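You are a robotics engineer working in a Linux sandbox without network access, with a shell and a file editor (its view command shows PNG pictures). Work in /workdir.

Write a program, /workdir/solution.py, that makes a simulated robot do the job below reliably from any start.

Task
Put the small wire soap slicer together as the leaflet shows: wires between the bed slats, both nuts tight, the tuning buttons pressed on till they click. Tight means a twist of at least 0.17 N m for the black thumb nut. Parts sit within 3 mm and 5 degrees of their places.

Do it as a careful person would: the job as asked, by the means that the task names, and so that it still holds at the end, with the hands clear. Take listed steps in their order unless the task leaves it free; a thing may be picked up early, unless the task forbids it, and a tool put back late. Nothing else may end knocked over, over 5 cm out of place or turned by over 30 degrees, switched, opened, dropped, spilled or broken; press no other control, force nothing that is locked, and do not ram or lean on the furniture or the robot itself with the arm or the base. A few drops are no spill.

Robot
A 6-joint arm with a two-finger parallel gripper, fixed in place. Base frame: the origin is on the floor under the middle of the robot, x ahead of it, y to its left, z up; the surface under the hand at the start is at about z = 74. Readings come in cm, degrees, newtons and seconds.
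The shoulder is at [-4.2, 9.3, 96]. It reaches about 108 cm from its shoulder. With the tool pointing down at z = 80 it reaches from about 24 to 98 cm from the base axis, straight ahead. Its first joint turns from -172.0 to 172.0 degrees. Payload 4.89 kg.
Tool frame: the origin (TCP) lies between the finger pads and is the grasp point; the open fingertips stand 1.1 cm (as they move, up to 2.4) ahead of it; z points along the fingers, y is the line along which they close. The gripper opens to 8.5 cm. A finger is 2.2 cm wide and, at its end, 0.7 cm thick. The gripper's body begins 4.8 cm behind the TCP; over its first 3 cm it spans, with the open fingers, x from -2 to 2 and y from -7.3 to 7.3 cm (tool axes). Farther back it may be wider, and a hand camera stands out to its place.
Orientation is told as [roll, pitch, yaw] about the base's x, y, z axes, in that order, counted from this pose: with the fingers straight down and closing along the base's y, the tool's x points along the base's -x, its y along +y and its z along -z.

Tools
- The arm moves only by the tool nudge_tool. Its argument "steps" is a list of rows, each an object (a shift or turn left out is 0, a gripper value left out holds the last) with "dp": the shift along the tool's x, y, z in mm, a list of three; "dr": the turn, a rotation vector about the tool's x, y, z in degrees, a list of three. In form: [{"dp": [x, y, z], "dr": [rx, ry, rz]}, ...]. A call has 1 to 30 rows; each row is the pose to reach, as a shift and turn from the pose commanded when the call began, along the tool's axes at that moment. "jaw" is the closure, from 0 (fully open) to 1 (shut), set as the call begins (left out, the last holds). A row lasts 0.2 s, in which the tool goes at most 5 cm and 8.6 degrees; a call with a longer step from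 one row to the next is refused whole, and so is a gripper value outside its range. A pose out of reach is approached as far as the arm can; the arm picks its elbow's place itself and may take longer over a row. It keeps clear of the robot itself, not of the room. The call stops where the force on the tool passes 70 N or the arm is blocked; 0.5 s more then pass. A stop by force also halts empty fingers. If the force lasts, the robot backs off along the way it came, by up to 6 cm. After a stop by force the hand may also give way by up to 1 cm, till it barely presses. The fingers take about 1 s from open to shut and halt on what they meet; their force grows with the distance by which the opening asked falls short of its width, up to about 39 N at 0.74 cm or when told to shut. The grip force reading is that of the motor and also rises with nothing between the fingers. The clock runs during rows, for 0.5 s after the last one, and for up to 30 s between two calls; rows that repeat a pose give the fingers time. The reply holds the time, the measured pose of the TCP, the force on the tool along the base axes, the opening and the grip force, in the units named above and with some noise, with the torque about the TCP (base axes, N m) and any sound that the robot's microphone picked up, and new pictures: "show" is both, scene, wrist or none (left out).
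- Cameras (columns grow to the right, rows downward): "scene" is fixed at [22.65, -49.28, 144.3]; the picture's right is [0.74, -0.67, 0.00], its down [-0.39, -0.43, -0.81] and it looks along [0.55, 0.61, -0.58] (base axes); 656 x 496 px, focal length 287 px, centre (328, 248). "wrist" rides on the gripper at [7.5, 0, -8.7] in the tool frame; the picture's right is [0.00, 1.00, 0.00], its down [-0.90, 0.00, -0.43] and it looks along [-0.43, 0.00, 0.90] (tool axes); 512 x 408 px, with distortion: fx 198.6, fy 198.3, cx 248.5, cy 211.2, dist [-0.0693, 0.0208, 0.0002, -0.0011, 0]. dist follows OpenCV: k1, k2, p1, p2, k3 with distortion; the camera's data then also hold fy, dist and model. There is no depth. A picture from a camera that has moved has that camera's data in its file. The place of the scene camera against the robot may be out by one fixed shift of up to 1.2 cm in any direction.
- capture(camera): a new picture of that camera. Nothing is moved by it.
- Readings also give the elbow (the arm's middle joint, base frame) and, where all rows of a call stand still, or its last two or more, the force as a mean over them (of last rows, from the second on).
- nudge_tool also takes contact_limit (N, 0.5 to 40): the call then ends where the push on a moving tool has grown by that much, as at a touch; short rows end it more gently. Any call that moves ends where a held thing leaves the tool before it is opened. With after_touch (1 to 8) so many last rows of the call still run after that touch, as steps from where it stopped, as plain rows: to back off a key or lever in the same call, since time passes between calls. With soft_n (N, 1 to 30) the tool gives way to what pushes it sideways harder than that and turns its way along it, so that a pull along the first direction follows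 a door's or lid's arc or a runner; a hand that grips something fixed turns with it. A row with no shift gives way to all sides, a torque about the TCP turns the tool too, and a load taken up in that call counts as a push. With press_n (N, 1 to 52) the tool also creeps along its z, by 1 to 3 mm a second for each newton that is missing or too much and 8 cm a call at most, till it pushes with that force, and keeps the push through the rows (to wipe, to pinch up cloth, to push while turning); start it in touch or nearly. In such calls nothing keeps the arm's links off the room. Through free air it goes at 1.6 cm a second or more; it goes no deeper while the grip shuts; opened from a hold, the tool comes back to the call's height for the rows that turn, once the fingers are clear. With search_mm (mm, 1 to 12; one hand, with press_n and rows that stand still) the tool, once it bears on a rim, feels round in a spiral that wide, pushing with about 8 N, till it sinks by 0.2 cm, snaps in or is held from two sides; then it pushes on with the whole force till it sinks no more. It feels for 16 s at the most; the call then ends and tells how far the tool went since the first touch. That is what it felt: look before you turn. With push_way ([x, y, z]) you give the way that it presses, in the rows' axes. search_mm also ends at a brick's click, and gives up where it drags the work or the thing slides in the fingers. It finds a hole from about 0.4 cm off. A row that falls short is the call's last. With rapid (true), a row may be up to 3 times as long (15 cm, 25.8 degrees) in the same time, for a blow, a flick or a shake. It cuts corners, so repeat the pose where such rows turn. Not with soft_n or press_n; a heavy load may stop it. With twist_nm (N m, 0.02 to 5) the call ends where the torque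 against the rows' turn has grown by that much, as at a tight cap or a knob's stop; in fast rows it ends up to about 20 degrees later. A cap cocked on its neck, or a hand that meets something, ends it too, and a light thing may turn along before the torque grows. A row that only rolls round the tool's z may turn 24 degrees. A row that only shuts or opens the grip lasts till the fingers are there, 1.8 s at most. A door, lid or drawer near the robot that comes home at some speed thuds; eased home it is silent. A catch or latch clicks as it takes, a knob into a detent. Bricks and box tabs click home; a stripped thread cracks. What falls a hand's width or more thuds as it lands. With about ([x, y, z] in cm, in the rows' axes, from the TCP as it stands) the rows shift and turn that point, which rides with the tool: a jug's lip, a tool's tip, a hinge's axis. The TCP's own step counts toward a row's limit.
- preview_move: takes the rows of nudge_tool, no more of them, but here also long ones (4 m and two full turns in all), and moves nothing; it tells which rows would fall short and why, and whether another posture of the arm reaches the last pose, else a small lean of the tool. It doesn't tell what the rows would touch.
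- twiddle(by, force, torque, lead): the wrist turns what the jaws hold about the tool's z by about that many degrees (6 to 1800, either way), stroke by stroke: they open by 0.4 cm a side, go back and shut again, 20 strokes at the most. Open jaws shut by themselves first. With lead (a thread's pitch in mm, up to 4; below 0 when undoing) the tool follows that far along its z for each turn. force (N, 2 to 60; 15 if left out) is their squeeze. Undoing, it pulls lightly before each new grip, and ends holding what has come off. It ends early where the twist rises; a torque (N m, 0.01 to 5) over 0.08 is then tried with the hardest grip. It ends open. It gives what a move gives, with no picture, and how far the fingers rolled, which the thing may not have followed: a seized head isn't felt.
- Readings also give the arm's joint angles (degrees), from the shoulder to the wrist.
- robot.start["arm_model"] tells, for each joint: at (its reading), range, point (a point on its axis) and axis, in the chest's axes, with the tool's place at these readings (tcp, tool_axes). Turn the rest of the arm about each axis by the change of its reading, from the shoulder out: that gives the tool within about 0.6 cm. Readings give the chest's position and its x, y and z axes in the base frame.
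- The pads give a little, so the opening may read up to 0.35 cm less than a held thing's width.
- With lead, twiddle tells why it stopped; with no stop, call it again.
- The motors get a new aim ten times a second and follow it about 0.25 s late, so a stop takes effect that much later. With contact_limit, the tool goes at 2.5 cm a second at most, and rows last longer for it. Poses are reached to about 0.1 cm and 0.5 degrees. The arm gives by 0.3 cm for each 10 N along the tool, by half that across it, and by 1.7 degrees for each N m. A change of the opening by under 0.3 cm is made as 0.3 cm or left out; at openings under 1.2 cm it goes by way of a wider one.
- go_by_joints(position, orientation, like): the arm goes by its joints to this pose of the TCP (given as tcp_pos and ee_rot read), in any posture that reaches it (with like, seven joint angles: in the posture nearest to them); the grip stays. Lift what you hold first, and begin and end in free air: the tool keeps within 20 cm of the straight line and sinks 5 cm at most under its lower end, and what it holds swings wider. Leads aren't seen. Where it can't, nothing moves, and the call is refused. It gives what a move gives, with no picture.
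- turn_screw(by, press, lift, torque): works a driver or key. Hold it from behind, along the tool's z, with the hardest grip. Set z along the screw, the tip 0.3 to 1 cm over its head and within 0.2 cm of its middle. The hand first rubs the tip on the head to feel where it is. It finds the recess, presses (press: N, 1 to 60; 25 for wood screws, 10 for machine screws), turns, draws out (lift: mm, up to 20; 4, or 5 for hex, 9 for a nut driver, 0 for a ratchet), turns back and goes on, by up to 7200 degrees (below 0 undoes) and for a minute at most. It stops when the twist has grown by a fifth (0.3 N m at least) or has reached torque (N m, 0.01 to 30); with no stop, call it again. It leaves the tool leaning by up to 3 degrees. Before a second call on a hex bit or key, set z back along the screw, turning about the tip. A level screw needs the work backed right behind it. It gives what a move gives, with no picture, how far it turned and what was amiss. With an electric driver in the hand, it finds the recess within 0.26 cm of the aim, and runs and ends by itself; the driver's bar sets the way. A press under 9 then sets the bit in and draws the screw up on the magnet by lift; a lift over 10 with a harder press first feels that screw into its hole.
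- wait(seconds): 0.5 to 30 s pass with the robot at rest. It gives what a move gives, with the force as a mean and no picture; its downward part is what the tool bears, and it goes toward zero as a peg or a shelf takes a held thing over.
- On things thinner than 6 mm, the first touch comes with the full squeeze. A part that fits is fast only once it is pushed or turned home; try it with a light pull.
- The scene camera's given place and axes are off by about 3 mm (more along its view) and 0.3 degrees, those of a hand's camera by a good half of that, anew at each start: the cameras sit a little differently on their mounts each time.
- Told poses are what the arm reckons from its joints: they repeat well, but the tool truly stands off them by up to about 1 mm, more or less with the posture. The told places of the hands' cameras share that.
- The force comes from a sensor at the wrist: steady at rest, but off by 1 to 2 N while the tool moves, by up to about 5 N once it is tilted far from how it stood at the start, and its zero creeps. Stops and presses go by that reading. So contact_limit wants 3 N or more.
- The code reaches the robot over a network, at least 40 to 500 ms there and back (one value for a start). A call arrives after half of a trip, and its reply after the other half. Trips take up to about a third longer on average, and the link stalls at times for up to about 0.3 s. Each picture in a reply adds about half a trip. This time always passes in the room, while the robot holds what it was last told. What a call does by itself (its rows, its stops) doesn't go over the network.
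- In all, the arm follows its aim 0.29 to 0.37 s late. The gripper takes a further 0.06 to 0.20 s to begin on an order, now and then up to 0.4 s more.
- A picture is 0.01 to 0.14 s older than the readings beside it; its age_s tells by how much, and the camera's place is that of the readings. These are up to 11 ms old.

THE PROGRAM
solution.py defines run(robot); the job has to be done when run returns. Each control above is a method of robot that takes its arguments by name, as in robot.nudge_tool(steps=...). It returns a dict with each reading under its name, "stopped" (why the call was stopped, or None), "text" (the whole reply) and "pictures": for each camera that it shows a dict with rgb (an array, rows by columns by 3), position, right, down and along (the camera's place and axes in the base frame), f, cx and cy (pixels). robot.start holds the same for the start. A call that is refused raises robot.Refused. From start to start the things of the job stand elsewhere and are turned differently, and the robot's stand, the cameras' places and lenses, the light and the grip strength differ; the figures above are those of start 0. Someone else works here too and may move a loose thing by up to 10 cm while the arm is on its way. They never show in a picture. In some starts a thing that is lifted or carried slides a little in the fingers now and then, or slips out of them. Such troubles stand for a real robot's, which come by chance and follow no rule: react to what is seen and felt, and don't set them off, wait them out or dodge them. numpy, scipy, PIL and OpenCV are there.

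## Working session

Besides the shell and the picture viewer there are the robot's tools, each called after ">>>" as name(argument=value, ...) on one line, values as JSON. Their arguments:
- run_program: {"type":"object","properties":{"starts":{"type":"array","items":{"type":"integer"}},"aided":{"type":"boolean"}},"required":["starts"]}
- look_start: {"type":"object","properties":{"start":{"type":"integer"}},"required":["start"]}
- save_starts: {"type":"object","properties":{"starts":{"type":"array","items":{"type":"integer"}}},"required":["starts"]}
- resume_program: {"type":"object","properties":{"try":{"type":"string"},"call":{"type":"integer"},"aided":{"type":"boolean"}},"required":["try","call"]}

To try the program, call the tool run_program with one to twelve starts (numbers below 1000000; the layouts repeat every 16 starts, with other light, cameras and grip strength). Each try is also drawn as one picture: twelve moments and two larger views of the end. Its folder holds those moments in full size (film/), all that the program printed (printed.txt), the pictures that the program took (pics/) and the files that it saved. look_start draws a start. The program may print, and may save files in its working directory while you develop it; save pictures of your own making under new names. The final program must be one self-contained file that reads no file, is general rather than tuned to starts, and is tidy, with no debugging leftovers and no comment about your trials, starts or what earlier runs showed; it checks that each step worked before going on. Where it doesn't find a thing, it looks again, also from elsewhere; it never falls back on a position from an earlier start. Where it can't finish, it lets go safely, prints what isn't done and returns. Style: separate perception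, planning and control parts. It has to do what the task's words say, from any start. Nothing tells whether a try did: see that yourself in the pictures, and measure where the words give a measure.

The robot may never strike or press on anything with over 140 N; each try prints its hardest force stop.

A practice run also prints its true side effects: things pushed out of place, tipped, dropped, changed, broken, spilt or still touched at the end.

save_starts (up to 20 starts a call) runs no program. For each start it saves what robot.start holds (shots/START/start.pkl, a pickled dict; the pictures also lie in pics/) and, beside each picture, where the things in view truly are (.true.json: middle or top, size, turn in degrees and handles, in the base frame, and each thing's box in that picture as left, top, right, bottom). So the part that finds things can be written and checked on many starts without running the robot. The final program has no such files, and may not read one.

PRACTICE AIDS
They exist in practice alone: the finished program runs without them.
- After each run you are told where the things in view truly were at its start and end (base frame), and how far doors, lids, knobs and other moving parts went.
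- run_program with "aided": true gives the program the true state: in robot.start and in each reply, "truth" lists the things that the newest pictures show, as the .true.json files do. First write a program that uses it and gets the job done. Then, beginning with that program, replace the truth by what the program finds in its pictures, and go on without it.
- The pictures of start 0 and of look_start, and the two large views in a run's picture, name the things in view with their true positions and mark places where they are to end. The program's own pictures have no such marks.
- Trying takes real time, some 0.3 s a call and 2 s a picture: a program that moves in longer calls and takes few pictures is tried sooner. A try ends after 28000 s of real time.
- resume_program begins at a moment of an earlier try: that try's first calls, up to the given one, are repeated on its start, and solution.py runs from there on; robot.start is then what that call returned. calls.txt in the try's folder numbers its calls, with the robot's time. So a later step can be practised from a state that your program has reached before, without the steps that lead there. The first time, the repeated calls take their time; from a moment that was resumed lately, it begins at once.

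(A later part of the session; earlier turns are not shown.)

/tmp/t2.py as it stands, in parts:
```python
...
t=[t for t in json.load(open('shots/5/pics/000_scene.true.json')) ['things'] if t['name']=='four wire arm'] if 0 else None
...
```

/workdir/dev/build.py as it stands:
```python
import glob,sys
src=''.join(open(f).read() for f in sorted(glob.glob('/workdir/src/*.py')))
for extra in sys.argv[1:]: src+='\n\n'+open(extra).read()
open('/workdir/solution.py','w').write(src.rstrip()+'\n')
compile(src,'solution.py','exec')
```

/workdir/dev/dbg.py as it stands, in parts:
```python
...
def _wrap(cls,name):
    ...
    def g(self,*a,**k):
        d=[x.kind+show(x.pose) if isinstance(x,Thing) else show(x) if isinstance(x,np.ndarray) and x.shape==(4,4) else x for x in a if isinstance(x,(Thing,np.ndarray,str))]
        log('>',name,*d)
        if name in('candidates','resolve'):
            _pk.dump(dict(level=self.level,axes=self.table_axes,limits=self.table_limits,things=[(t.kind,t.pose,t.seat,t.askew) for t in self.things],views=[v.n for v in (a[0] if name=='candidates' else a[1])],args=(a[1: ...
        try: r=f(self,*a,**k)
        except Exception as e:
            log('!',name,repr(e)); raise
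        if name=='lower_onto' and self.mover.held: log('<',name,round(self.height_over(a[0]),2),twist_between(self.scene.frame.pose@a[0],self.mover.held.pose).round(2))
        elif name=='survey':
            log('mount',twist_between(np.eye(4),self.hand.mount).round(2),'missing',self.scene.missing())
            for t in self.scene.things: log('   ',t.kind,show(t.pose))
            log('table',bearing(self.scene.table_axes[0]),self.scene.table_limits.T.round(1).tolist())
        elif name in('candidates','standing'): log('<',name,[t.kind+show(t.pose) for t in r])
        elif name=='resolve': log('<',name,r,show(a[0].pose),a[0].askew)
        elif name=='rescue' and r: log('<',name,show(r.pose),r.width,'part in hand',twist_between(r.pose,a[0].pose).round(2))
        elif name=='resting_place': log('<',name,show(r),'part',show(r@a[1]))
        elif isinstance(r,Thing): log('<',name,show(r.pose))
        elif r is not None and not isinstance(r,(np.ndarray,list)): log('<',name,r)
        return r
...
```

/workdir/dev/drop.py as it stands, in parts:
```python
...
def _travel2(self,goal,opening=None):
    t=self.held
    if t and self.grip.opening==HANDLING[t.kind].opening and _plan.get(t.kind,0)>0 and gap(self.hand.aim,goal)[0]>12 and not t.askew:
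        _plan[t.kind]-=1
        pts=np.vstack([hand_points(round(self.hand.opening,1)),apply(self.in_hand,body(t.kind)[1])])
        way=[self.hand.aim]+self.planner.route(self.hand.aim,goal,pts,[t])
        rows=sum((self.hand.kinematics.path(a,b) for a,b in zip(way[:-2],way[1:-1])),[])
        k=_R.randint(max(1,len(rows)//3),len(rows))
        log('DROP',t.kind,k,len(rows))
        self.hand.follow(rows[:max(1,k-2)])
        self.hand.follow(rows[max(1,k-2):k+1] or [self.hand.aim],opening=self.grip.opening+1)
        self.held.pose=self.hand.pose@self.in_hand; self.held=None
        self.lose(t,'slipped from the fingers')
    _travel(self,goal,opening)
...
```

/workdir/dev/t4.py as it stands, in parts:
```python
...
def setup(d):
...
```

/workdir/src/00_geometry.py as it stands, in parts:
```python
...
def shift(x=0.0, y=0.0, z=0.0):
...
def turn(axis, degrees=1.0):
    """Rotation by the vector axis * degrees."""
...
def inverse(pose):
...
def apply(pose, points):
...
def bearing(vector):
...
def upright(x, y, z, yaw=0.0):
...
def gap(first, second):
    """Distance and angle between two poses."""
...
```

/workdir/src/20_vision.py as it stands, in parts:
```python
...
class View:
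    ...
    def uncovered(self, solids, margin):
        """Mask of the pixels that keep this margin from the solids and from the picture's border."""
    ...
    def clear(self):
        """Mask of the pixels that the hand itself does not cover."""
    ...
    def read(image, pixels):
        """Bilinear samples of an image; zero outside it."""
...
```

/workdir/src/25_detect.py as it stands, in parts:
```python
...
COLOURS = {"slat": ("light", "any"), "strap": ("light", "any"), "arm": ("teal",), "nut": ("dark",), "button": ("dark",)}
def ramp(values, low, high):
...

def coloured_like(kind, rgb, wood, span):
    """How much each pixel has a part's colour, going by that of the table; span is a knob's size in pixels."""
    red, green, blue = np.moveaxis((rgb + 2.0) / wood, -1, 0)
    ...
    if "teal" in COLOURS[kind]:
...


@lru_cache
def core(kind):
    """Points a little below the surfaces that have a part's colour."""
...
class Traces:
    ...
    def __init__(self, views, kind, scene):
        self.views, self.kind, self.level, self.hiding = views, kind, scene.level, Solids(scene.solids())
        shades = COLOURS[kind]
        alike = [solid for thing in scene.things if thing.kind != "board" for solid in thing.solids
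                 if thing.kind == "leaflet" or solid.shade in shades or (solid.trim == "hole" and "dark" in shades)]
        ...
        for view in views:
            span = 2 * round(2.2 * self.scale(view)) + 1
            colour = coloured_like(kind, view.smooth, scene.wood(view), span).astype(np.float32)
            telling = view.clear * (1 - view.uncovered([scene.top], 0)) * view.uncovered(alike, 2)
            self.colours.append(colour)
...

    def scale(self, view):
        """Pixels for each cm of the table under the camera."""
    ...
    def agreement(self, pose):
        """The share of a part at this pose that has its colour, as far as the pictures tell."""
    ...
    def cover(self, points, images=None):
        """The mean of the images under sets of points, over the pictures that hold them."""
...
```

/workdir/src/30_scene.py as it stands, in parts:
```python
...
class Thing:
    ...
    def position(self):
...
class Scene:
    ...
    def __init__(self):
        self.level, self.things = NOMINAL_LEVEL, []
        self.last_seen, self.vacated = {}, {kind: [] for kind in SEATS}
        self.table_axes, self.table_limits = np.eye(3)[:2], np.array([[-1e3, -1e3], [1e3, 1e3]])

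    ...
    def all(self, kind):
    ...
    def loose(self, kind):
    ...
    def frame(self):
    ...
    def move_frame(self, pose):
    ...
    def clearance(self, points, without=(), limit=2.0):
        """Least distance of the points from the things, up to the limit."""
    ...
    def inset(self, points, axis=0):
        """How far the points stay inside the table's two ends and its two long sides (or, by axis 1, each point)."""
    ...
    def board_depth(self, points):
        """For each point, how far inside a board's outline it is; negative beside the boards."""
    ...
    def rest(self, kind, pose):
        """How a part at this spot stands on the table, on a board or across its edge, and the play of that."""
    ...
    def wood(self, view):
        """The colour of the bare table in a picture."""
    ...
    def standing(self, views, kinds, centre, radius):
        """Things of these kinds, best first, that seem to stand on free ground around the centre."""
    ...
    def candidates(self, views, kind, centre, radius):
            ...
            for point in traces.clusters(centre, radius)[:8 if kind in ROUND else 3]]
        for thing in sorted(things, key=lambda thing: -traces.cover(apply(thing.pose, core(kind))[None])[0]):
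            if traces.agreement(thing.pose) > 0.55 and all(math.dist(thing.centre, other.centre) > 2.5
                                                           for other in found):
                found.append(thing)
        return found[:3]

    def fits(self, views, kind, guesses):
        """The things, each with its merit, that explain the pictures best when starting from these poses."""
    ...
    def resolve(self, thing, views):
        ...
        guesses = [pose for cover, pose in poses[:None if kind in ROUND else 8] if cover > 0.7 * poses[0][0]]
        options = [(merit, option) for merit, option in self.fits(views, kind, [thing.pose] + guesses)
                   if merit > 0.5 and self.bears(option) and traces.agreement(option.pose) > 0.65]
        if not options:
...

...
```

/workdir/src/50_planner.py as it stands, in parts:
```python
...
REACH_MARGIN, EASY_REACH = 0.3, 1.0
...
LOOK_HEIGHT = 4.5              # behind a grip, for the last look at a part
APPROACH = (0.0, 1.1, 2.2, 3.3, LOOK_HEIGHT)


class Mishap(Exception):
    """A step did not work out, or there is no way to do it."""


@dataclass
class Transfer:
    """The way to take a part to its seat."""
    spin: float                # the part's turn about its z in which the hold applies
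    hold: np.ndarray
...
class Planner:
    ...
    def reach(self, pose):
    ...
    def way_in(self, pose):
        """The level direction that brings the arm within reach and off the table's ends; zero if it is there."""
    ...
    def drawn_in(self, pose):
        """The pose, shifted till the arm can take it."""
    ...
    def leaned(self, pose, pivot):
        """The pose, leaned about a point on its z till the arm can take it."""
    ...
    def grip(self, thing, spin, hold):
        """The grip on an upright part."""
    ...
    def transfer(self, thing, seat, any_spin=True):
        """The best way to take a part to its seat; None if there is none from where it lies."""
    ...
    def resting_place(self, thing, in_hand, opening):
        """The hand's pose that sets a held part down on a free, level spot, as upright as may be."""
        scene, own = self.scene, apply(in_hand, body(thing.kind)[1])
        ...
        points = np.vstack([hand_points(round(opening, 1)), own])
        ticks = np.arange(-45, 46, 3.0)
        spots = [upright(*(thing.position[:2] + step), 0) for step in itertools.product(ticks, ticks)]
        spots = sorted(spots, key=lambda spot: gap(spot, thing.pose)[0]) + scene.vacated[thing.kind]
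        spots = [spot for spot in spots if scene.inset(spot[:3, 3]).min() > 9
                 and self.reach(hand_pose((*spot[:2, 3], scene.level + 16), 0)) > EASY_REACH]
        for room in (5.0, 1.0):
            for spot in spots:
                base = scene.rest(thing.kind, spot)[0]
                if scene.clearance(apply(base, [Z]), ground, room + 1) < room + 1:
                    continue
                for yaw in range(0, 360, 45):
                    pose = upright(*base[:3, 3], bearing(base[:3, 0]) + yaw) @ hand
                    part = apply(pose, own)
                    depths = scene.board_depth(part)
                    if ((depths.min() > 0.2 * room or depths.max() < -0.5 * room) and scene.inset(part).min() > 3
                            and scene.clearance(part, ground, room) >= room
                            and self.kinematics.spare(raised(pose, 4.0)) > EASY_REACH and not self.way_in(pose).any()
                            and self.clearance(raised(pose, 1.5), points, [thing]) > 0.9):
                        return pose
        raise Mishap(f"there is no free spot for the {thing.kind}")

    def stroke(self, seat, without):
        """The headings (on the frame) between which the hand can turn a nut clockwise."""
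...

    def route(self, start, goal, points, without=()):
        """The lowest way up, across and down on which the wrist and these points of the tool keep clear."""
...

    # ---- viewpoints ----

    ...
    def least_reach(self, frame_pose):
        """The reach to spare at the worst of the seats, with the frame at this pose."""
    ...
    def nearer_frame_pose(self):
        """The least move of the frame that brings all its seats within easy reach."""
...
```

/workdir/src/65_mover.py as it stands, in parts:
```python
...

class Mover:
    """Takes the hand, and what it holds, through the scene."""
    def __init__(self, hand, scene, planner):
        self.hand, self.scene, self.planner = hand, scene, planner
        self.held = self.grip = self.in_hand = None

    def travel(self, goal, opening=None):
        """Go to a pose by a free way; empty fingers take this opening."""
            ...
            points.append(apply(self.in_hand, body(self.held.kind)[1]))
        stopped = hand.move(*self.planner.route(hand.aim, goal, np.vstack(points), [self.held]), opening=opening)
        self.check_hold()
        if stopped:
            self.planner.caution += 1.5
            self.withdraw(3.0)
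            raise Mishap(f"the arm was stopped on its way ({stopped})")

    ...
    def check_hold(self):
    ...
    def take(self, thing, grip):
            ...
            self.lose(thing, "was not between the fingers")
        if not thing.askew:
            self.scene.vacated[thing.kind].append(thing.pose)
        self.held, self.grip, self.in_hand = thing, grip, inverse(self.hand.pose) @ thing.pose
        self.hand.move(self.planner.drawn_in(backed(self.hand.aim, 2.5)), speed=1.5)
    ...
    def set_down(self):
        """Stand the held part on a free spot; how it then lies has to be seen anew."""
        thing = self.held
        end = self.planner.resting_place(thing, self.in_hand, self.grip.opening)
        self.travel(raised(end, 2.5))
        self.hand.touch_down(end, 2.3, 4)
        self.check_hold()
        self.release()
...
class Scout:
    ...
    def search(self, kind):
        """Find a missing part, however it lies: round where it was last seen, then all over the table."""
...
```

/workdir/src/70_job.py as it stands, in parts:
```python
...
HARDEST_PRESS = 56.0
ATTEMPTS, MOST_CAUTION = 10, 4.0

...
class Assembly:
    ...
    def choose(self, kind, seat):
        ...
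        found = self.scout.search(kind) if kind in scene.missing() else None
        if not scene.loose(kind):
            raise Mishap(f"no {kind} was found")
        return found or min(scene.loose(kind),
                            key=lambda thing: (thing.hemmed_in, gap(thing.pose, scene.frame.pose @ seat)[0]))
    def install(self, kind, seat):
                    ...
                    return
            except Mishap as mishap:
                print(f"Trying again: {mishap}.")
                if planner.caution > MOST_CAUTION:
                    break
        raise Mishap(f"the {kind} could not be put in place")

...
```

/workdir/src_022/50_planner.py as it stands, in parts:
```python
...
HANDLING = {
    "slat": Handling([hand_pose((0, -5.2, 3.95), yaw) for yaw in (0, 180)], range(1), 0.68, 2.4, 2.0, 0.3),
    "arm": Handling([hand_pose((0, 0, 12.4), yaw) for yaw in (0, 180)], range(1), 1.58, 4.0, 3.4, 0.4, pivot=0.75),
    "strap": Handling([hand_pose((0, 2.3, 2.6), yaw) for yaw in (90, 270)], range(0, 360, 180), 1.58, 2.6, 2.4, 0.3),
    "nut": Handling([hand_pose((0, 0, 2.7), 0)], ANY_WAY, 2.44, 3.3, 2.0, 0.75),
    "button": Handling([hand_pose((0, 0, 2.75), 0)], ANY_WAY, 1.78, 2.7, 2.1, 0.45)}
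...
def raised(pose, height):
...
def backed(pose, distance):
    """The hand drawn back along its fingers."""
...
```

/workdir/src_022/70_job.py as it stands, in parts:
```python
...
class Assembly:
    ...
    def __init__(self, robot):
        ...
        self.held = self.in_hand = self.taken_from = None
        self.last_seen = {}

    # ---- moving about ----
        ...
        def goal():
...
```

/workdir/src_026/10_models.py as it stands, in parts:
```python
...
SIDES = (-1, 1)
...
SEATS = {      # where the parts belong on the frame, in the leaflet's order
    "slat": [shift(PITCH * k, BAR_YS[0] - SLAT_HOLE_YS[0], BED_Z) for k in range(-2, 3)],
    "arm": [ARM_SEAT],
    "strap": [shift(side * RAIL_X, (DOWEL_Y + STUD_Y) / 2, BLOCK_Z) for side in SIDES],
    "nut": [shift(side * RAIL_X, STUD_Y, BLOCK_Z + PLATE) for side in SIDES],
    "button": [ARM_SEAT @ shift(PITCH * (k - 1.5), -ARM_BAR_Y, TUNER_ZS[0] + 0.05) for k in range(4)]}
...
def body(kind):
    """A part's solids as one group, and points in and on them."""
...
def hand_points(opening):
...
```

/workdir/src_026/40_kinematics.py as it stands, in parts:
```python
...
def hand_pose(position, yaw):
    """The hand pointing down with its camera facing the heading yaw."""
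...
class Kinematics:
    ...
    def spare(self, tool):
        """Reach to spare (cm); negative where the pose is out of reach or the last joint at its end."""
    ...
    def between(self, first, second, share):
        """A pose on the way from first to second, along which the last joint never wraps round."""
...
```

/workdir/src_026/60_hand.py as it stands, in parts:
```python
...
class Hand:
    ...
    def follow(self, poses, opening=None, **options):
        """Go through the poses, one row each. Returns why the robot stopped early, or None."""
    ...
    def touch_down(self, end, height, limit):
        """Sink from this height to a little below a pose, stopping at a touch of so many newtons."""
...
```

View /tmp/v.png

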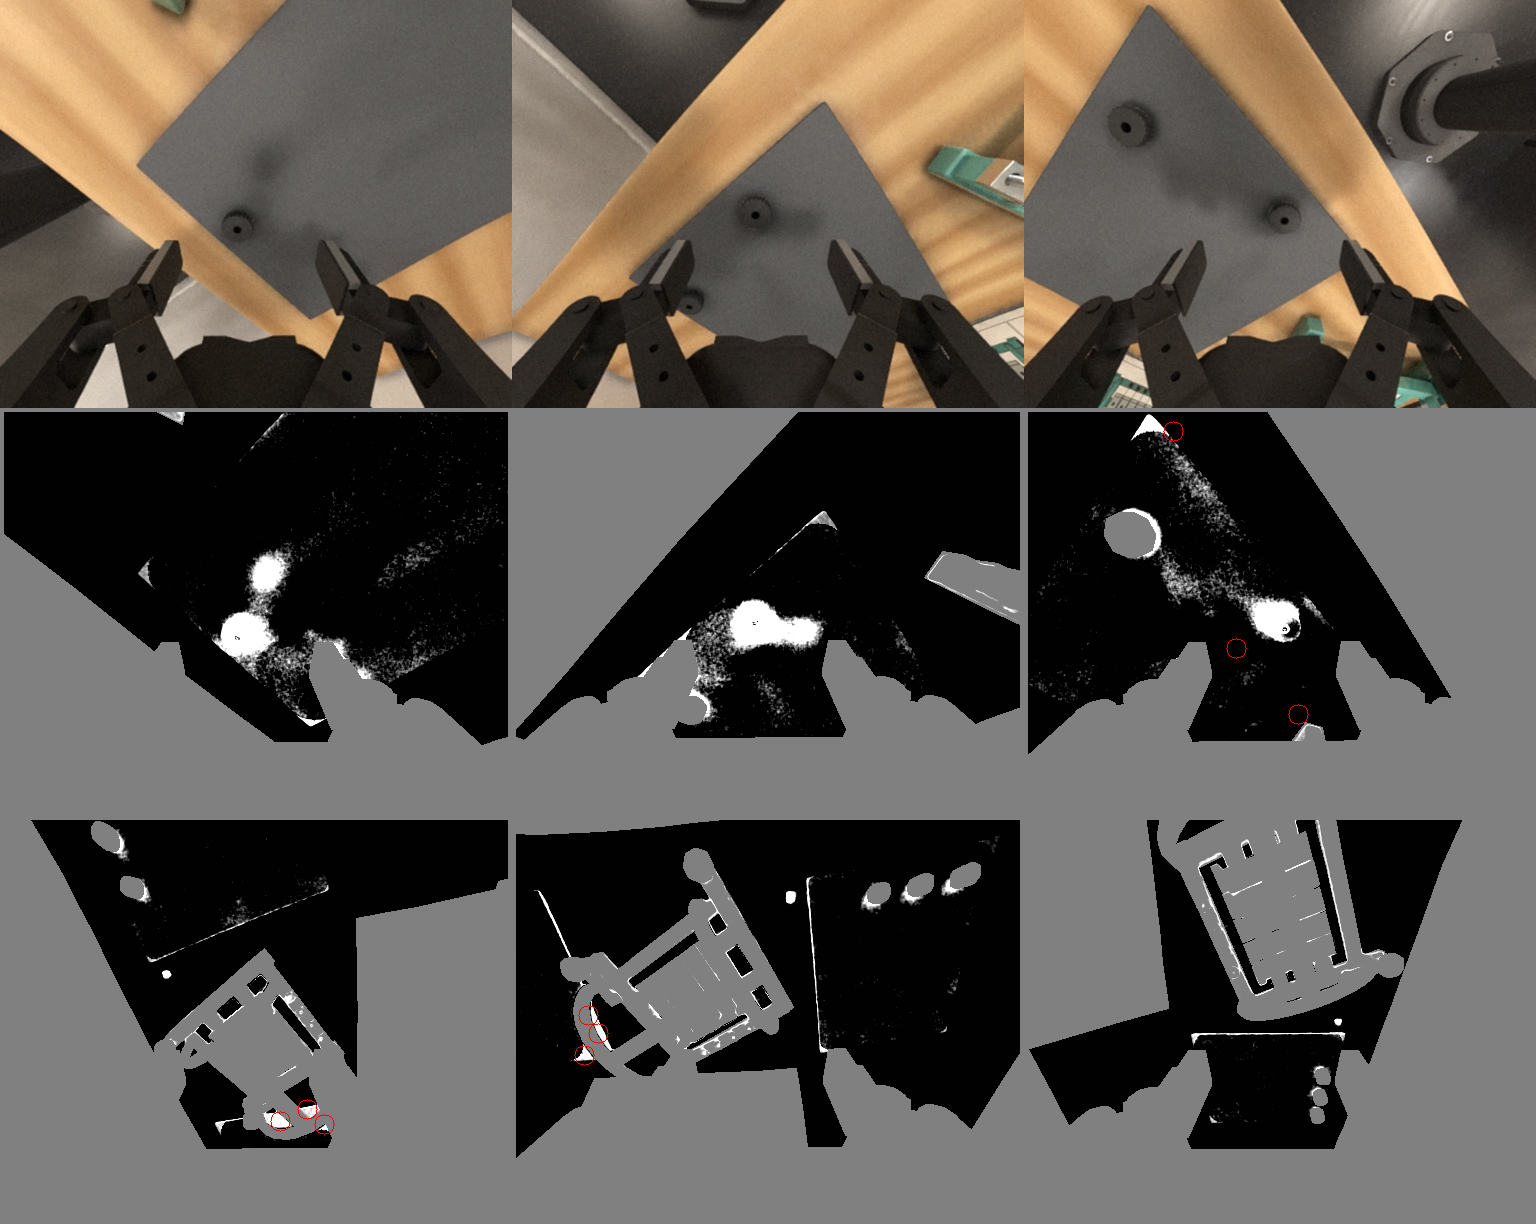

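```bash
cd /workdir && python - <<'E'
p='src/25_detect.py'; s=open(p).read()
a=s.index('def coloured_like'); b=s.index('@lru_cache\ndef core')
s=s[:a]+'''def coloured_like(kind, rgb, on_board, span):
    """How much each pixel has a part's colour. The rgb is relative to the table's; span is wider than a knob."""
    red, green, blue = np.moveaxis(rgb, -1, 0)
    teal = ramp(green / red, 1.35, 1.5)
    grey = ramp(blue / red, 1.25, 1.45) * (1 - teal)
    if "teal" in COLOURS[kind]:
        return teal
    if "light" in COLOURS[kind]:
        return grey * ramp(red, 0.55, 0.7)
    beside = cv2.morphologyEx(red, cv2.MORPH_CLOSE, cv2.getStructuringElement(cv2.MORPH_ELLIPSE, (span, span)))
    board = on_board & (grey > 0.5) & (red < 0.65)
    if board.any():
        beside[on_board] = np.minimum(beside[on_board], 1.04 * np.median(red[board]))
    return grey * ramp(red / beside, 0.9, 0.76) * ramp(red, 0.62, 0.5)


'''+s[b:]
s=s.replace('''            span = 2 * round(2.2 * self.scale(view)) + 1
            colour = coloured_like(kind, view.smooth, scene.wood(view), span).astype(np.float32)
''','''            on_board = view.clear > view.uncovered(boards, 0)
            colour = coloured_like(kind, (view.smooth + 2.0) / scene.wood(view), on_board,
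                                   2 * round(2.2 * self.scale(view)) + 1)
''').replace('''        shades = COLOURS[kind]
''','''        shades, boards = COLOURS[kind], [solid for board in scene.all("board") for solid in board.solids]
''')
open(p,'w').write(s)
p='src/30_scene.py'; s=open(p).read()
s=s.replace('''        options = [(merit, option) for merit, option in self.fits(views, kind, [thing.pose] + guesses)
''','''        guesses += [guess.pose for guess in [thing] + self.standing(views, [kind], thing.centre, 3)[:1]]
        options = [(merit, option) for merit, option in self.fits(views, kind, guesses)
''')
s=s.replace('''        for thing in sorted(things, key=lambda thing: -traces.cover(apply(thing.pose, core(kind))[None])[0]):
            if traces.agreement(thing.pose) > 0.55 and all(math.dist(thing.centre, other.centre) > 2.5
                                                           for other in found):
                found.append(thing)
''','''        covers = {thing: traces.cover(apply(thing.pose, core(kind))[None])[0] for thing in things}
        for thing in sorted(things, key=covers.get, reverse=True):
            if (covers[thing] > 0.15 and traces.agreement(thing.pose) > 0.5
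                    and all(math.dist(thing.centre, other.centre) > 2.5 for other in found)):
                found.append(thing)
''')
open(p,'w').write(s)

p='src/50_planner.py'; s=open(p).read()
a=s.index('    def route('); b=s.index('    # ---- viewpoints')
s=s[:a]+'''    def detours(self, start, goal):
        """Chains of poses that lead round the frame, well inside the table, between two poses at one height."""
        centre = np.append(self.scene.frame.position[:2], start[2, 3])
        ends, chains = [pose[:3, 3] - centre for pose in (start, goal)], []
        for radius, sense in itertools.product(DETOUR_RADII, SIDES):
            first, last = (math.degrees(math.acos(radius / max(radius, np.linalg.norm(end)))) for end in ends)
            span = (sense * (bearing(ends[1]) - bearing(ends[0]))) % 360 - first - last
            if 0 < span < 200:
                angles = bearing(ends[0]) + sense * (first + np.linspace(0, span, math.ceil(span / 45) + 1))
                places = np.array([ends[0], *(radius * turn(Z, angle)[:3, 0] for angle in angles), ends[1]]) + centre
                lengths = np.cumsum(np.linalg.norm(np.diff(places, axis=0), axis=1))
                poses = [self.kinematics.between(start, goal, length / lengths[-1]) for length in lengths[:-1]]
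                poses = [shift(*place - pose[:3, 3]) @ pose for place, pose in zip(places[1:], poses)]
                if self.scene.inset(places[1:-1]).min() > 9 and not any(self.way_in(pose).any() for pose in poses):
                    chains.append((lengths[-1], [start, *poses, goal]))
        return [chain for _, chain in sorted(chains, key=lambda item: item[0])]

    def route(self, start, goal, points, load=None):
        """The lowest way up, across and down on which the wrist and these points of the tool keep clear.

        A load is taken round the work rather than over it, where there is room for that.
        """
        lowest, tried = max(start[2, 3], goal[2, 3], self.scene.level + 6 * self.caution), []
        for height in np.arange(lowest, max(lowest, self.scene.level + 36) + 1, 2.0):
            corners = [raised(pose, height - pose[2, 3]) for pose in (start, goal)]
            choices = [[self.drawn_in(pose), self.leaned(pose, 0)] if self.way_in(pose).any() else [pose]
                       for pose in corners]
            chains = list(itertools.product(*choices))
            if load and height < lowest + 5:
                chains += self.detours(*chains[0])
            for vias in chains:
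                if min(self.kinematics.spare(pose) for pose in vias) >= 0:
                    tried.append((self.slack([start, *vias, goal], points, [load]), [*vias, goal]))
                    if tried[-1][0] >= 0:
                        return tried[-1][1]
        slack, way = max(tried, key=lambda option: option[0], default=(-math.inf, None))
        if slack < -0.5:
            raise Mishap("there is no free way")
        return way

'''+s[b:]
s=s.replace("APPROACH = (0.0, 1.1, 2.2, 3.3, LOOK_HEIGHT)\n","APPROACH = (0.0, 1.1, 2.2, 3.3, LOOK_HEIGHT)\nDETOUR_RADII = (16.0, 19.0)    # about the frame's middle\n")
s=s.replace('''    """A step did not work out, or there is no way to do it."""

''','''    """A step did not work out, or there is no way to do it."""


class Impasse(Mishap):
    """A mishap after which trying again makes no sense."""

''')
a=s.index('        ticks = np.arange(-45, 46, 3.0)'); b=s.index('    def stroke(')
s=s[:a]+'''        ticks = np.arange(-45, 46, 3.0)
        spots = [upright(*(thing.position[:2] + step), 0) for step in itertools.product(ticks, ticks)]
        spots = [spot for spot in sorted(spots, key=lambda spot: gap(spot, thing.pose)[0])
                 if scene.inset(spot[:3, 3]).min() > 9
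                 and self.reach(hand_pose((*spot[:2, 3], scene.level + 16), 0)) > EASY_REACH]
        for room in (5.0, 1.0):
            for spot in spots:
                base = scene.rest(thing.kind, spot)[0]
                if scene.clearance(apply(base, [Z]), ground, room + 1) < room + 1:
                    continue
                for yaw in range(0, 360, 45):
                    pose = upright(*base[:3, 3], yaw) @ hand
                    part = apply(pose, own)
                    depths = scene.board_depth(part)
                    if ((depths.min() > 0.2 * room or depths.max() < -0.5 * room) and scene.inset(part).min() > 3
                            and scene.clearance(part, ground, room) >= room
                            and self.kinematics.spare(raised(pose, 4.0)) > EASY_REACH and not self.way_in(pose).any()
                            and self.clearance(raised(pose, 1.5), points, [thing]) > 0.9):
                        return pose
        return None

'''+s[b:]
s=s.replace('''"""The hand's pose that sets a held part down on a free, level spot, as upright as may be."""''','''"""The hand's pose that sets a held part down on a free, level spot, as upright as may be; or None."""''')
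open(p,'w').write(s)

p='src/30_scene.py'; s=open(p).read()
s=s.replace("        self.last_seen, self.vacated = {}, {kind: [] for kind in SEATS}\n","        self.last_seen = {}\n")
open(p,'w').write(s)

p='src/65_mover.py'; s=open(p).read()
s=s.replace("np.vstack(points), [self.held]), opening=opening)","np.vstack(points), self.held), opening=opening)")
s=s.replace('''        if not thing.askew:
            self.scene.vacated[thing.kind].append(thing.pose)
''','''        if not thing.askew:
            self.origins[thing.kind] = grip.pose
''').replace('''        self.held = self.grip = self.in_hand = None
''','''        self.held = self.grip = self.in_hand = None
        self.origins = {}      # for each kind, the hand's pose where it last took a standing part
''')
s=s.replace('''        """Stand the held part on a free spot; how it then lies has to be seen anew."""
        thing = self.held
        end = self.planner.resting_place(thing, self.in_hand, self.grip.opening)
        self.travel(raised(end, 2.5))
        self.hand.touch_down(end, 2.3, 4)
''','''        """Stand the held part on a free spot, or where it came from; how it then lies has to be seen anew."""
        self.check_hold()
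        thing = self.held
        end = self.planner.resting_place(thing, self.in_hand, self.grip.opening)
        if end is None:
            end = self.origins.get(thing.kind, self.grip.pose)
        self.travel(self.planner.leaned(raised(end, 2.5), 0))
        self.hand.touch_down(shift(*(end - self.hand.aim)[:3, 3]) @ self.hand.aim, 2.3, 4)
''')
s=s.replace('''            raise Mishap(f"the arm was stopped on its way ({stopped})")''','''            raise (Impasse if self.planner.caution > MOST_CAUTION else Mishap)(f"the arm was stopped ({stopped})")''')
s=s.replace("class Mover:","MOST_CAUTION = 4.0\n\n\nclass Mover:")
open(p,'w').write(s)

p='src/70_job.py'; s=open(p).read()
s=s.replace("ATTEMPTS, MOST_CAUTION = 10, 4.0","ATTEMPTS = 10")
s=s.replace('''        if not scene.loose(kind):
            raise Mishap(f"no {kind} was found")
''','''        if not scene.loose(kind) and not self.scout.search(kind):
            raise Impasse(f"no {kind} was found")
''')
s=s.replace('''            except Mishap as mishap:
                print(f"Trying again: {mishap}.")
                if planner.caution > MOST_CAUTION:
                    break
''','''            except Impasse:
                raise
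            except Mishap as mishap:
                print(f"Trying again: {mishap}.")
''')
open(p,'w').write(s)
p='dev/drop.py'; s=open(p).read()
s=s.replace("goal,pts,[t])","goal,pts,t)").replace("        self.hand.follow(rows[max(1,k-2):k+1]","        self.check_hold()\n        self.hand.follow(rows[max(1,k-2):k+1]")
open(p,'w').write(s)
p='dev/dbg.py'; s=open(p).read()
s=s.replace("elif name=='resting_place': log","elif name=='resting_place' and r is not None: log")
open(p,'w').write(s)
E
python dev/dumps.py 027 | sed 's/\[(\[[-0-9., ]*\(0\.7\|1\.3\)\], [0-9]*)[^;]*;/floor;/g'
cat > dev/t6.py <<'E'
exec(open('/workdir/dev/t4.py').read().split("if __name__=='__main__':\n  sc,pl")[0])
for d in sorted(glob.glob('runs/023*'))+sorted(glob.glob('runs/027*'))[1:]:
    sc,pl=setup(d); out=[]; t0=time.time()
    if pl.least_reach(sc.frame.pose)<EASY_REACH: sc.move_frame(pl.nearer_frame_pose())
    for kind,seats in SEATS.items():
        for seat in seats:
            th=min(sc.loose(kind),key=lambda t:gap(t.pose,sc.frame.pose@seat)[0]); first=pl.stroke(seat,[th])[0] if kind=='nut' else 0
            tr_=pl.transfer(th,seat@turn(Z,first),kind!='nut')
            if kind not in('slat','arm'):
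                g=pl.grip(th,tr_.spin,tr_.hold); ih=inverse(tr_.hold); pts=np.vstack([hand_points(HANDLING[kind].width),apply(ih,body(kind)[1])])
                a=pl.drawn_in(backed(g.pose,2.5)); w=[a]+pl.route(a,raised(sc.frame.pose@tr_.seat@tr_.hold,HANDLING[kind].hover),pts,th)
                out.append('%s%.0f%s'%(kind[0],max(p[2,3] for p in w)-sc.level,'*' if len(w)>4 else ''))
            th.seat=tr_.seat; th.pose=sc.frame.pose@th.seat
    print(d[-2:],' '.join(out),'inset %.0f'%sc.inset(sc.frame.position)[1],'%.0fs'%(time.time()-t0))
E
python dev/t6.py
```

```text
027_start64/s067 strap True [57.3 28.7 73.9|173 0] truth [57.3, 28.7, 74.4] 180 err 0.07
rt64/s012 slat ['*0.99'] ; rt64/s023 slat ['*0.92'] ; rt64/s029 slat ['*0.99', '0.39'] ; rt64/s035 slat ['*0.99'] ; rt64/s054 arm ['*0.90'] ; rt64/s064 strap ['*0.96'] ; rt64/s077 nut ['*1.00'] ; rt64/s083 nut ['*1.00'] ; rt64/s090 nut ['*0.83'] ; rt64/s100 nut ['*0.93', '0.28', '0.22'] ; rt64/s110 button ['*0.94'] ; rt64/s117 button ['*0.36'] ; rt64/s129 button ['*0.32'] ; rt64/s135 button ['*0.96'] ; rt64/s146 button ['*0.99'] ; rt67/s015 slat ['*1.00'] ; rt67/s022 slat ['*1.00', '0.36'] ; rt75/s012 slat ['*0.93', '0.38'] ; rt75/s019 slat ['*0.99', '0.31'] ; rt75/s025 slat ['*0.99'] ; rt75/s047 arm ['*0.41'] ; rt75/s056 arm ['*0.75'] ; rt75/s069 strap ['*0.94', '0.49'] ; rt75/s076 strap ['*0.77', '0.50'] ; rt75/s090 nut ['0.28', '0.24'] floor; rt75/s093 nut ['0.52', '0.24'] floor; rt75/s105 nut ['0.35'] floor; rt75/s111 nut ['0.42', '0.40', '0.22'] floor; rt75/s125 nut [] floor; rt75/s139 nut ['0.49', '0.48', '0.48'] floor; rt75/s149 nut ['*0.87'] ; rt75/s155 nut ['0.33'] floor; rt75/s167 nut ['0.53', '0.25'] floor; rt75/s179 nut [] floor; rt75/s182 nut ['0.41', '0.37', '0.24'] floor; rt75/s196 nut [] floor; rt75/s210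 nut ['0.48', '0.48', '0.47'] floor; rt75/s222 nut ['*0.97'] ; rt75/s228 nut ['0.24', '0.19'] floor; rt78/s014 slat ['*0.99', '0.43'] ; rt78/s024 slat ['*0.92', '0.34', '0.20'] ; rt78/s040 slat ['*0.99', '0.26', '0.22'] ; rt78/s050 arm ['*0.86'] ; rt78/s060 strap ['*0.99'] ; rt78/s066 strap ['*0.94'] ; rt78/s081 nut ['*0.96'] ; rt78/s087 nut ['*0.99'] ; rt78/s093 nut ['*0.83'] ; rt78/s100 nut ['0.31', '0.28'] floor; rt78/s112 nut [] floor; rt78/s124 nut ['0.65'] floor; rt78/s136 nut ['0.49', '0.41', '0.28'] floor; rt78/s150 nut ['0.47', '0.26', '0.19'] floor; rt78/s164 nut ['0.18'] floor; rt78/s179 nut ['0.31'] floor; rt78/s191 nut [] floor; rt78/s203 nut ['0.67', '0.51'] floor; rt78/s212 nut ['0.49', '0.44', '0.31'] floor; rt78/s226 nut ['0.24', '0.18'] floor; 48 s11 s17 n12 n10 b12* b12* b12* b18 inset 20 8s
49 s21 s9 n20 n12 b18 b18 b18 b18 inset 21 8s
50 s19 s9* n20 n12 b16 b16 b16 b14 inset 24 7s
52 s11* s17 n10* n10 b12 b12 b10 b10 inset 22 6s
53 s11* s9 n12* n10* b18 b18 b18 b18 inset 23 8s
54 s19 s9 n10* n10* b18 b18 b20 b20 inset 20 8s
55 s11* s17 n10* n10 b10 b10 b10 b10 inset 18 6s
56 s19 s9 n20 n12 b18 b18 b18 b18 inset 17 8s
57 s17 s17 n10 n10 b12 b12 b10 b16 inset 16 7s
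58 s11 s17 n12 n10 b12* b12* b12* b18 inset 19 7s
60 s17 s17 n12 n10 b12 b12 b10 b14 inset 22 7s
61 s19 s9* n12* n10* b18 b18 b18 b18 inset 22 8s
67 s19 s21 n20 n20 b20 b20 b20 b20 inset 21 12s
75 s11* s9 n10* n12 b18 b18 b18 b18 inset 18 7s
78 s15 s21 n20 n20 b20 b20 b20 b20 inset 17 11s
```

```bash
cd /workdir && python dev/build.py dev/dbg.py && wc -l solution.py src/* && ls
```

```text
  2355 solution.py
   181 src/00_geometry.py
   171 src/10_models.py
   333 src/20_vision.py
   243 src/25_detect.py
   290 src/30_scene.py
    88 src/40_kinematics.py
   102 src/45_grips.py
   295 src/50_planner.py
    86 src/60_hand.py
   194 src/65_mover.py
   302 src/70_job.py
  4640 total
dev
pics
runs
shots
solution.py
src
src_022
src_026
start0
```

```bash
cd /workdir && cat src/70_job*.py
```

```text
# ======================================================================================
# Control: the job
# ======================================================================================

THREAD_LEAD = 0.1
NUT_TRAVEL = 0.58                  # from where a nut first bears on its stud to where it is tight
TIGHT, TIGHT_AIM = 0.21, 0.26      # N m, with a margin over what the task asks
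HARDEST_PRESS = 56.0
ATTEMPTS = 10


def stroke_angles(span):
    return np.linspace(0, span, math.ceil(span / 12) + 1)[1:]


class Assembly:
    """Puts the slicer together, step by step."""

    def __init__(self, robot):
        self.hand, self.scene = Hand(robot), Scene()
        self.planner = Planner(self.hand.kinematics, self.scene)
        self.mover = Mover(self.hand, self.scene, self.planner)
        self.scout = Scout(self.mover)
        self.free_force, self.doubts = np.zeros(3), []

    # ---- picking up ----

    def pick(self, thing, transfer):
        """Take an upright part by the hold that suits its seat."""
        hand, scene, planner, mover = self.hand, self.scene, self.planner, self.mover
        for _ in range(3):
            grip = planner.grip(thing, transfer.spin, transfer.hold)
            hover = planner.drawn_in(backed(grip.pose, LOOK_HEIGHT))
            views, planned = [], thing.position
            if scene.stance(thing)[1] is LOOSE:
                side = -np.sign(hover[:3, 1] @ planner.outward(hover)) or 1
                mover.travel(planner.drawn_in(raised(hover @ shift(y=6 * side), 3)), grip.opening)
                views.append(hand.look())
            mover.travel(hover, grip.opening)
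            views.append(hand.look())
            if not scene.refresh(thing, views):
                mover.lose(thing, "is not where it was")
            if np.linalg.norm(thing.position - planned) < 0.8:
                break
        thing.pose = thing.pose @ turn(Z, transfer.spin)
        mover.take(thing, planner.grip(thing, 0, transfer.hold))
        mover.in_hand = squared(mover.in_hand, transfer.hold, HANDLING[thing.kind].pivot)

    def stand_up(self, thing):
        """Move a fallen or hemmed-in part to a free spot, turning it toward upright."""
        grip = self.planner.rescue(thing)
        if grip is None:
            if thing.hemmed_in:
                self.scene.forget(thing)
            thing.hemmed_in = True
            raise Mishap(f"there is no free grip on the {thing.kind}")
        self.mover.travel(backed(grip.pose, LOOK_HEIGHT), grip.opening)
        self.mover.take(thing, grip)
        self.mover.set_down()

    def draw_frame_nearer(self):
        """Slide the frame toward the robot till all its seats are within reach."""
        hand, scene, planner, mover = self.hand, self.scene, self.planner, self.mover
        target = planner.nearer_frame_pose()
        hold = planner.frame_hold(target)
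        mover.travel(planner.drawn_in(raised(scene.frame.pose @ hold, LOOK_HEIGHT)), FRAME_OPENING)
        if scene.measure_frame([hand.look()]) and mover.close_on(
                Grip(scene.frame.pose @ hold, FRAME_WIDTH, FRAME_OPENING)):
            hand.move(raised(hand.aim, 0.25), raised(target @ hold, 0.25), target @ hold, speed=0.7)
            hand.rest(3, opening=FRAME_OPENING)
            scene.move_frame(scene.rest("frame", hand.pose @ inverse(hold))[0])
            mover.withdraw(8.0)
            if scene.measure_frame([hand.look()]):
                return
        self.scout.find_frame_again()

    # ---- placing ----

    def line_up(self, seat):
        """Hold the part right over its seat, going by a picture of both. Returns the hand's pose at the seat."""
        hand, scene, mover, thing = self.hand, self.scene, self.mover, self.mover.held
        for _ in range(4):
            planned = scene.frame.pose @ seat @ inverse(mover.in_hand)
            mover.travel(raised(planned, HANDLING[thing.kind].hover))
            view, self.free_force = hand.look(), hand.force
            mover.check_hold()
            in_hand = scene.measure_held(thing, mover.in_hand, view)
            if in_hand is None:
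                raise Mishap(f"the {thing.kind} has turned in the fingers")
            mover.in_hand, thing.pose = in_hand, view.tool @ in_hand
            if not scene.measure_frame([view]):
                self.scout.find_frame_again()
                continue
            goal = scene.frame.pose @ seat @ inverse(in_hand)
            if gap(planned, goal)[0] < 0.5 and gap(planned, goal)[1] < 2.5:
                return goal
        raise Mishap(f"the {thing.kind} could not be lined up with its seat")

    def lower_onto(self, seat):
        """Bring the held part down over its seat till it bears."""
        hand, mover, kind = self.hand, self.mover, self.mover.held.kind
        hand.jump(raised(self.line_up(seat), HANDLING[kind].hover - 0.3))
        miss = (self.scene.frame.pose @ seat - hand.pose @ mover.in_hand)[:3, 3]
        hand.touch_down(shift(*miss) @ hand.aim, HANDLING[kind].hover - 0.7, 8 if kind == "arm" else 5)

    def height_over(self, seat):
        self.mover.check_hold()
        return (inverse(self.scene.frame.pose @ seat) @ self.mover.held.pose)[2, 3]

    def place(self, seat, took=lambda: True):
        """Set the held part into its seat, feeling for the way in where it bears too early."""
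        hand, kind = self.hand, self.mover.held.kind

        def entered():
            return self.height_over(seat) < HANDLING[kind].tolerance and took()

        for attempt in range(4):
            self.lower_onto(seat)
            if entered():
                return
            if attempt > 0 or kind in ROUND:
                hand.rest(2, press_n=8, search_mm=3)
                if entered():
                    return
            hand.jump(raised(hand.pose, 0.8))
        raise Mishap(f"the {kind} does not go into its seat")

    # ---- fastening ----

    def start_thread(self, span):
        """Give the held nut its first turn. Returns whether it then withstands a light pull."""
        hand, in_hand = self.hand, self.mover.in_hand
        stroke = [hand.pose @ in_hand @ turn(Z, -angle) @ inverse(in_hand) for angle in (0, *stroke_angles(span))]
        hand.follow([raised(pose, -0.05) for pose in stroke[1:]])
        pressed = hand.aim
        for lift in (0.3, 0.55):
            hand.follow([raised(pressed, lift)] * 3)
            self.mover.check_hold()
            if self.free_force[2] - hand.force[2] > 1.8:
                hand.follow([pressed])
                return True
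        hand.follow([raised(pose, 0.5) for pose in stroke[::-1]] + [raised(stroke[0], 0.1)])
        return False

    def screw_down(self, seat, span):
        """Run a started nut down its stud, stroke by stroke, and tighten it."""
        hand, mover, handling = self.hand, self.mover, HANDLING["nut"]
        nut, stud, turned, twist = mover.held, self.scene.frame.pose @ seat, span, 0.0

        def pose(angle):
            height = max(0.0, NUT_TRAVEL - THREAD_LEAD * (turned + angle) / 360)
            return raised(stud @ turn(Z, -angle) @ handling.holds[0], height)

        while twist < TIGHT:
            if turned > 1.6 * 360 * NUT_TRAVEL / THREAD_LEAD:
                self.doubts.append("a nut did not draw tight")
                return
            hand.follow([hand.aim] * 2 + hand.kinematics.path(hand.aim, pose(0)), opening=handling.opening)
            if twist > 0.08:
                twist = self.tighten(pose, span)
            else:
                rows = [pose(0)] * 2 + [pose(angle) for angle in stroke_angles(span)]
                twist = 0.1 if hand.follow(rows, opening=0.0, twist_nm=0.1) else 0.0
            if abs(hand.opening - handling.width) > 0.3:
                mover.release()
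                mover.lose(nut, "came off its stud")
            turned += span

    def tighten(self, pose, span):
        """Turn a nut on in small steps. Returns the greatest twist that two readings in a row showed."""
        hand, twists = self.hand, [0.0]
        hand.rest(3, opening=0.0)
        for angle in np.arange(2.5, span, 2.5):
            hand.follow([pose(angle)])
            twists.append(hand.reading["wrist_torque"][2])
            if min(twists[-2:]) > TIGHT_AIM or (angle > 25 and max(twists) < 0.06):
                break
        return max(map(min, zip(twists, twists[1:])))

    def press_button(self, seat, clicks):
        """Press a button with the shut fingertips till there are more clicks than so many."""
        hand = self.hand
        top = self.scene.frame.pose @ seat @ hand_pose((0, 0, KNOB_HEIGHT + fingertip(0)), 0)
        hand.rest(3, opening=0.0)
        hand.jump(raised(top, 1.3))
        hand.touch_down(top, 1.1, 4)
        for _ in range(15):
            if hand.clicks > clicks or hand.force[2] > HARDEST_PRESS:
                break
            hand.follow([raised(hand.aim, -0.25)])
        hand.follow([raised(top, 0.5)])
        self.mover.withdraw(3.0)
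        return hand.clicks > clicks

    # ---- the steps ----

    def confirm(self, thing, seat):
        """Check by sight, from other sides if need be, that a released part is at its seat."""
        scene = self.scene
        for look in (lambda: [self.hand.look()], lambda: self.scout.examine(thing)):
            views = look()
            scene.measure_frame(views)
            thing.pose = scene.frame.pose @ seat
            if scene.is_seated(thing, views):
                return
        self.mover.lose(thing, "is not in its seat")

    def mount(self, thing, seat):
        """Take a part, put it in its seat, fasten it and check it. Returns False if it had to be stood up first."""
        scene, planner, mover, kind = self.scene, self.planner, self.mover, thing.kind
        first, last = planner.stroke(seat, [thing]) if kind == "nut" else (0, 0)
        transfer = planner.transfer(thing, seat @ turn(Z, first), any_spin=kind != "nut")
        if transfer is None:
            self.stand_up(thing)
            return False
        self.pick(thing, transfer)
        seat, clicks = transfer.seat, self.hand.clicks
        if kind == "nut":
            self.place(seat, lambda: self.start_thread(first - last))
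            self.screw_down(seat, first - last)
        else:
            self.place(seat)
        mover.release()
        thing.pose = scene.frame.pose @ seat
        if kind == "button" and not self.press_button(seat, clicks):
            self.confirm(thing, seat)
            mover.travel(raised(thing.pose @ transfer.hold, 3.5))
            if not self.press_button(seat, clicks):
                self.doubts.append("a tuning button did not click")
        if kind in ROUND:
            scene.measure_frame([self.hand.look()])
        else:
            self.confirm(thing, seat)
        thing.seat, thing.pose = seat, scene.frame.pose @ seat
        return True

    def choose(self, kind, seat):
        """The part for a seat: one that had gone astray, else the nearest; hemmed-in ones wait."""
        scene = self.scene
        found = self.scout.search(kind) if kind in scene.missing() else None
        if not scene.loose(kind) and not self.scout.search(kind):
            raise Impasse(f"no {kind} was found")
        return found or min(scene.loose(kind),
                            key=lambda thing: (thing.hemmed_in, gap(thing.pose, scene.frame.pose @ seat)[0]))

    def install(self, kind, seat):
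        """Fill one seat, recovering from whatever goes wrong on the way."""
        scene, planner = self.scene, self.planner
        for _ in range(ATTEMPTS):
            try:
                if self.mover.held:
                    self.mover.set_down()
                if planner.least_reach(scene.frame.pose) < (0.0 if scene.mounted else EASY_REACH):
                    self.draw_frame_nearer()
                elif self.mount(self.choose(kind, seat), seat):
                    return
            except Impasse:
                raise
            except Mishap as mishap:
                print(f"Trying again: {mishap}.")
        raise Mishap(f"the {kind} could not be put in place")

    def inspect(self):
        """Look the finished slicer over; this leaves the hand well above it."""
        scene = self.scene
        views = self.scout.look_around(scene.frame.position, 20)
        scene.measure_frame(views)
        self.doubts += [f"a mounted {thing.kind} was not seen in its seat at the end"
                        for thing in scene.mounted if not scene.is_seated(thing, views)]

    def assemble(self):
        self.scout.survey()
        for kind, seats in SEATS.items():
            for seat in seats:
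                self.install(kind, seat)
        self.inspect()

    def stand_back(self):
        """Put down whatever is held and lift the hand clear."""
        for put_down in (self.mover.set_down, self.mover.let_go):
            if self.mover.held:
                with contextlib.suppress(Mishap):
                    put_down()
        with contextlib.suppress(Mishap):
            self.mover.withdraw(max(0.0, self.scene.level + SEARCH_HEIGHT - self.hand.aim[2, 3]))

    def report(self):
        mounted = [thing.kind for thing in self.scene.mounted]
        undone = [f"{len(seats) - mounted.count(kind)} of {len(seats)} {kind} seats are empty"
                  for kind, seats in SEATS.items() if mounted.count(kind) < len(seats)] + self.doubts
        print("Not done: " + "; ".join(undone) + "." if undone else "The slicer is assembled.")


def run(robot):
    assembly = Assembly(robot)
    try:
        assembly.assemble()
    except Mishap as mishap:
        print(f"Giving up: {mishap}.")
    finally:
        assembly.stand_back()
        assembly.report()
```

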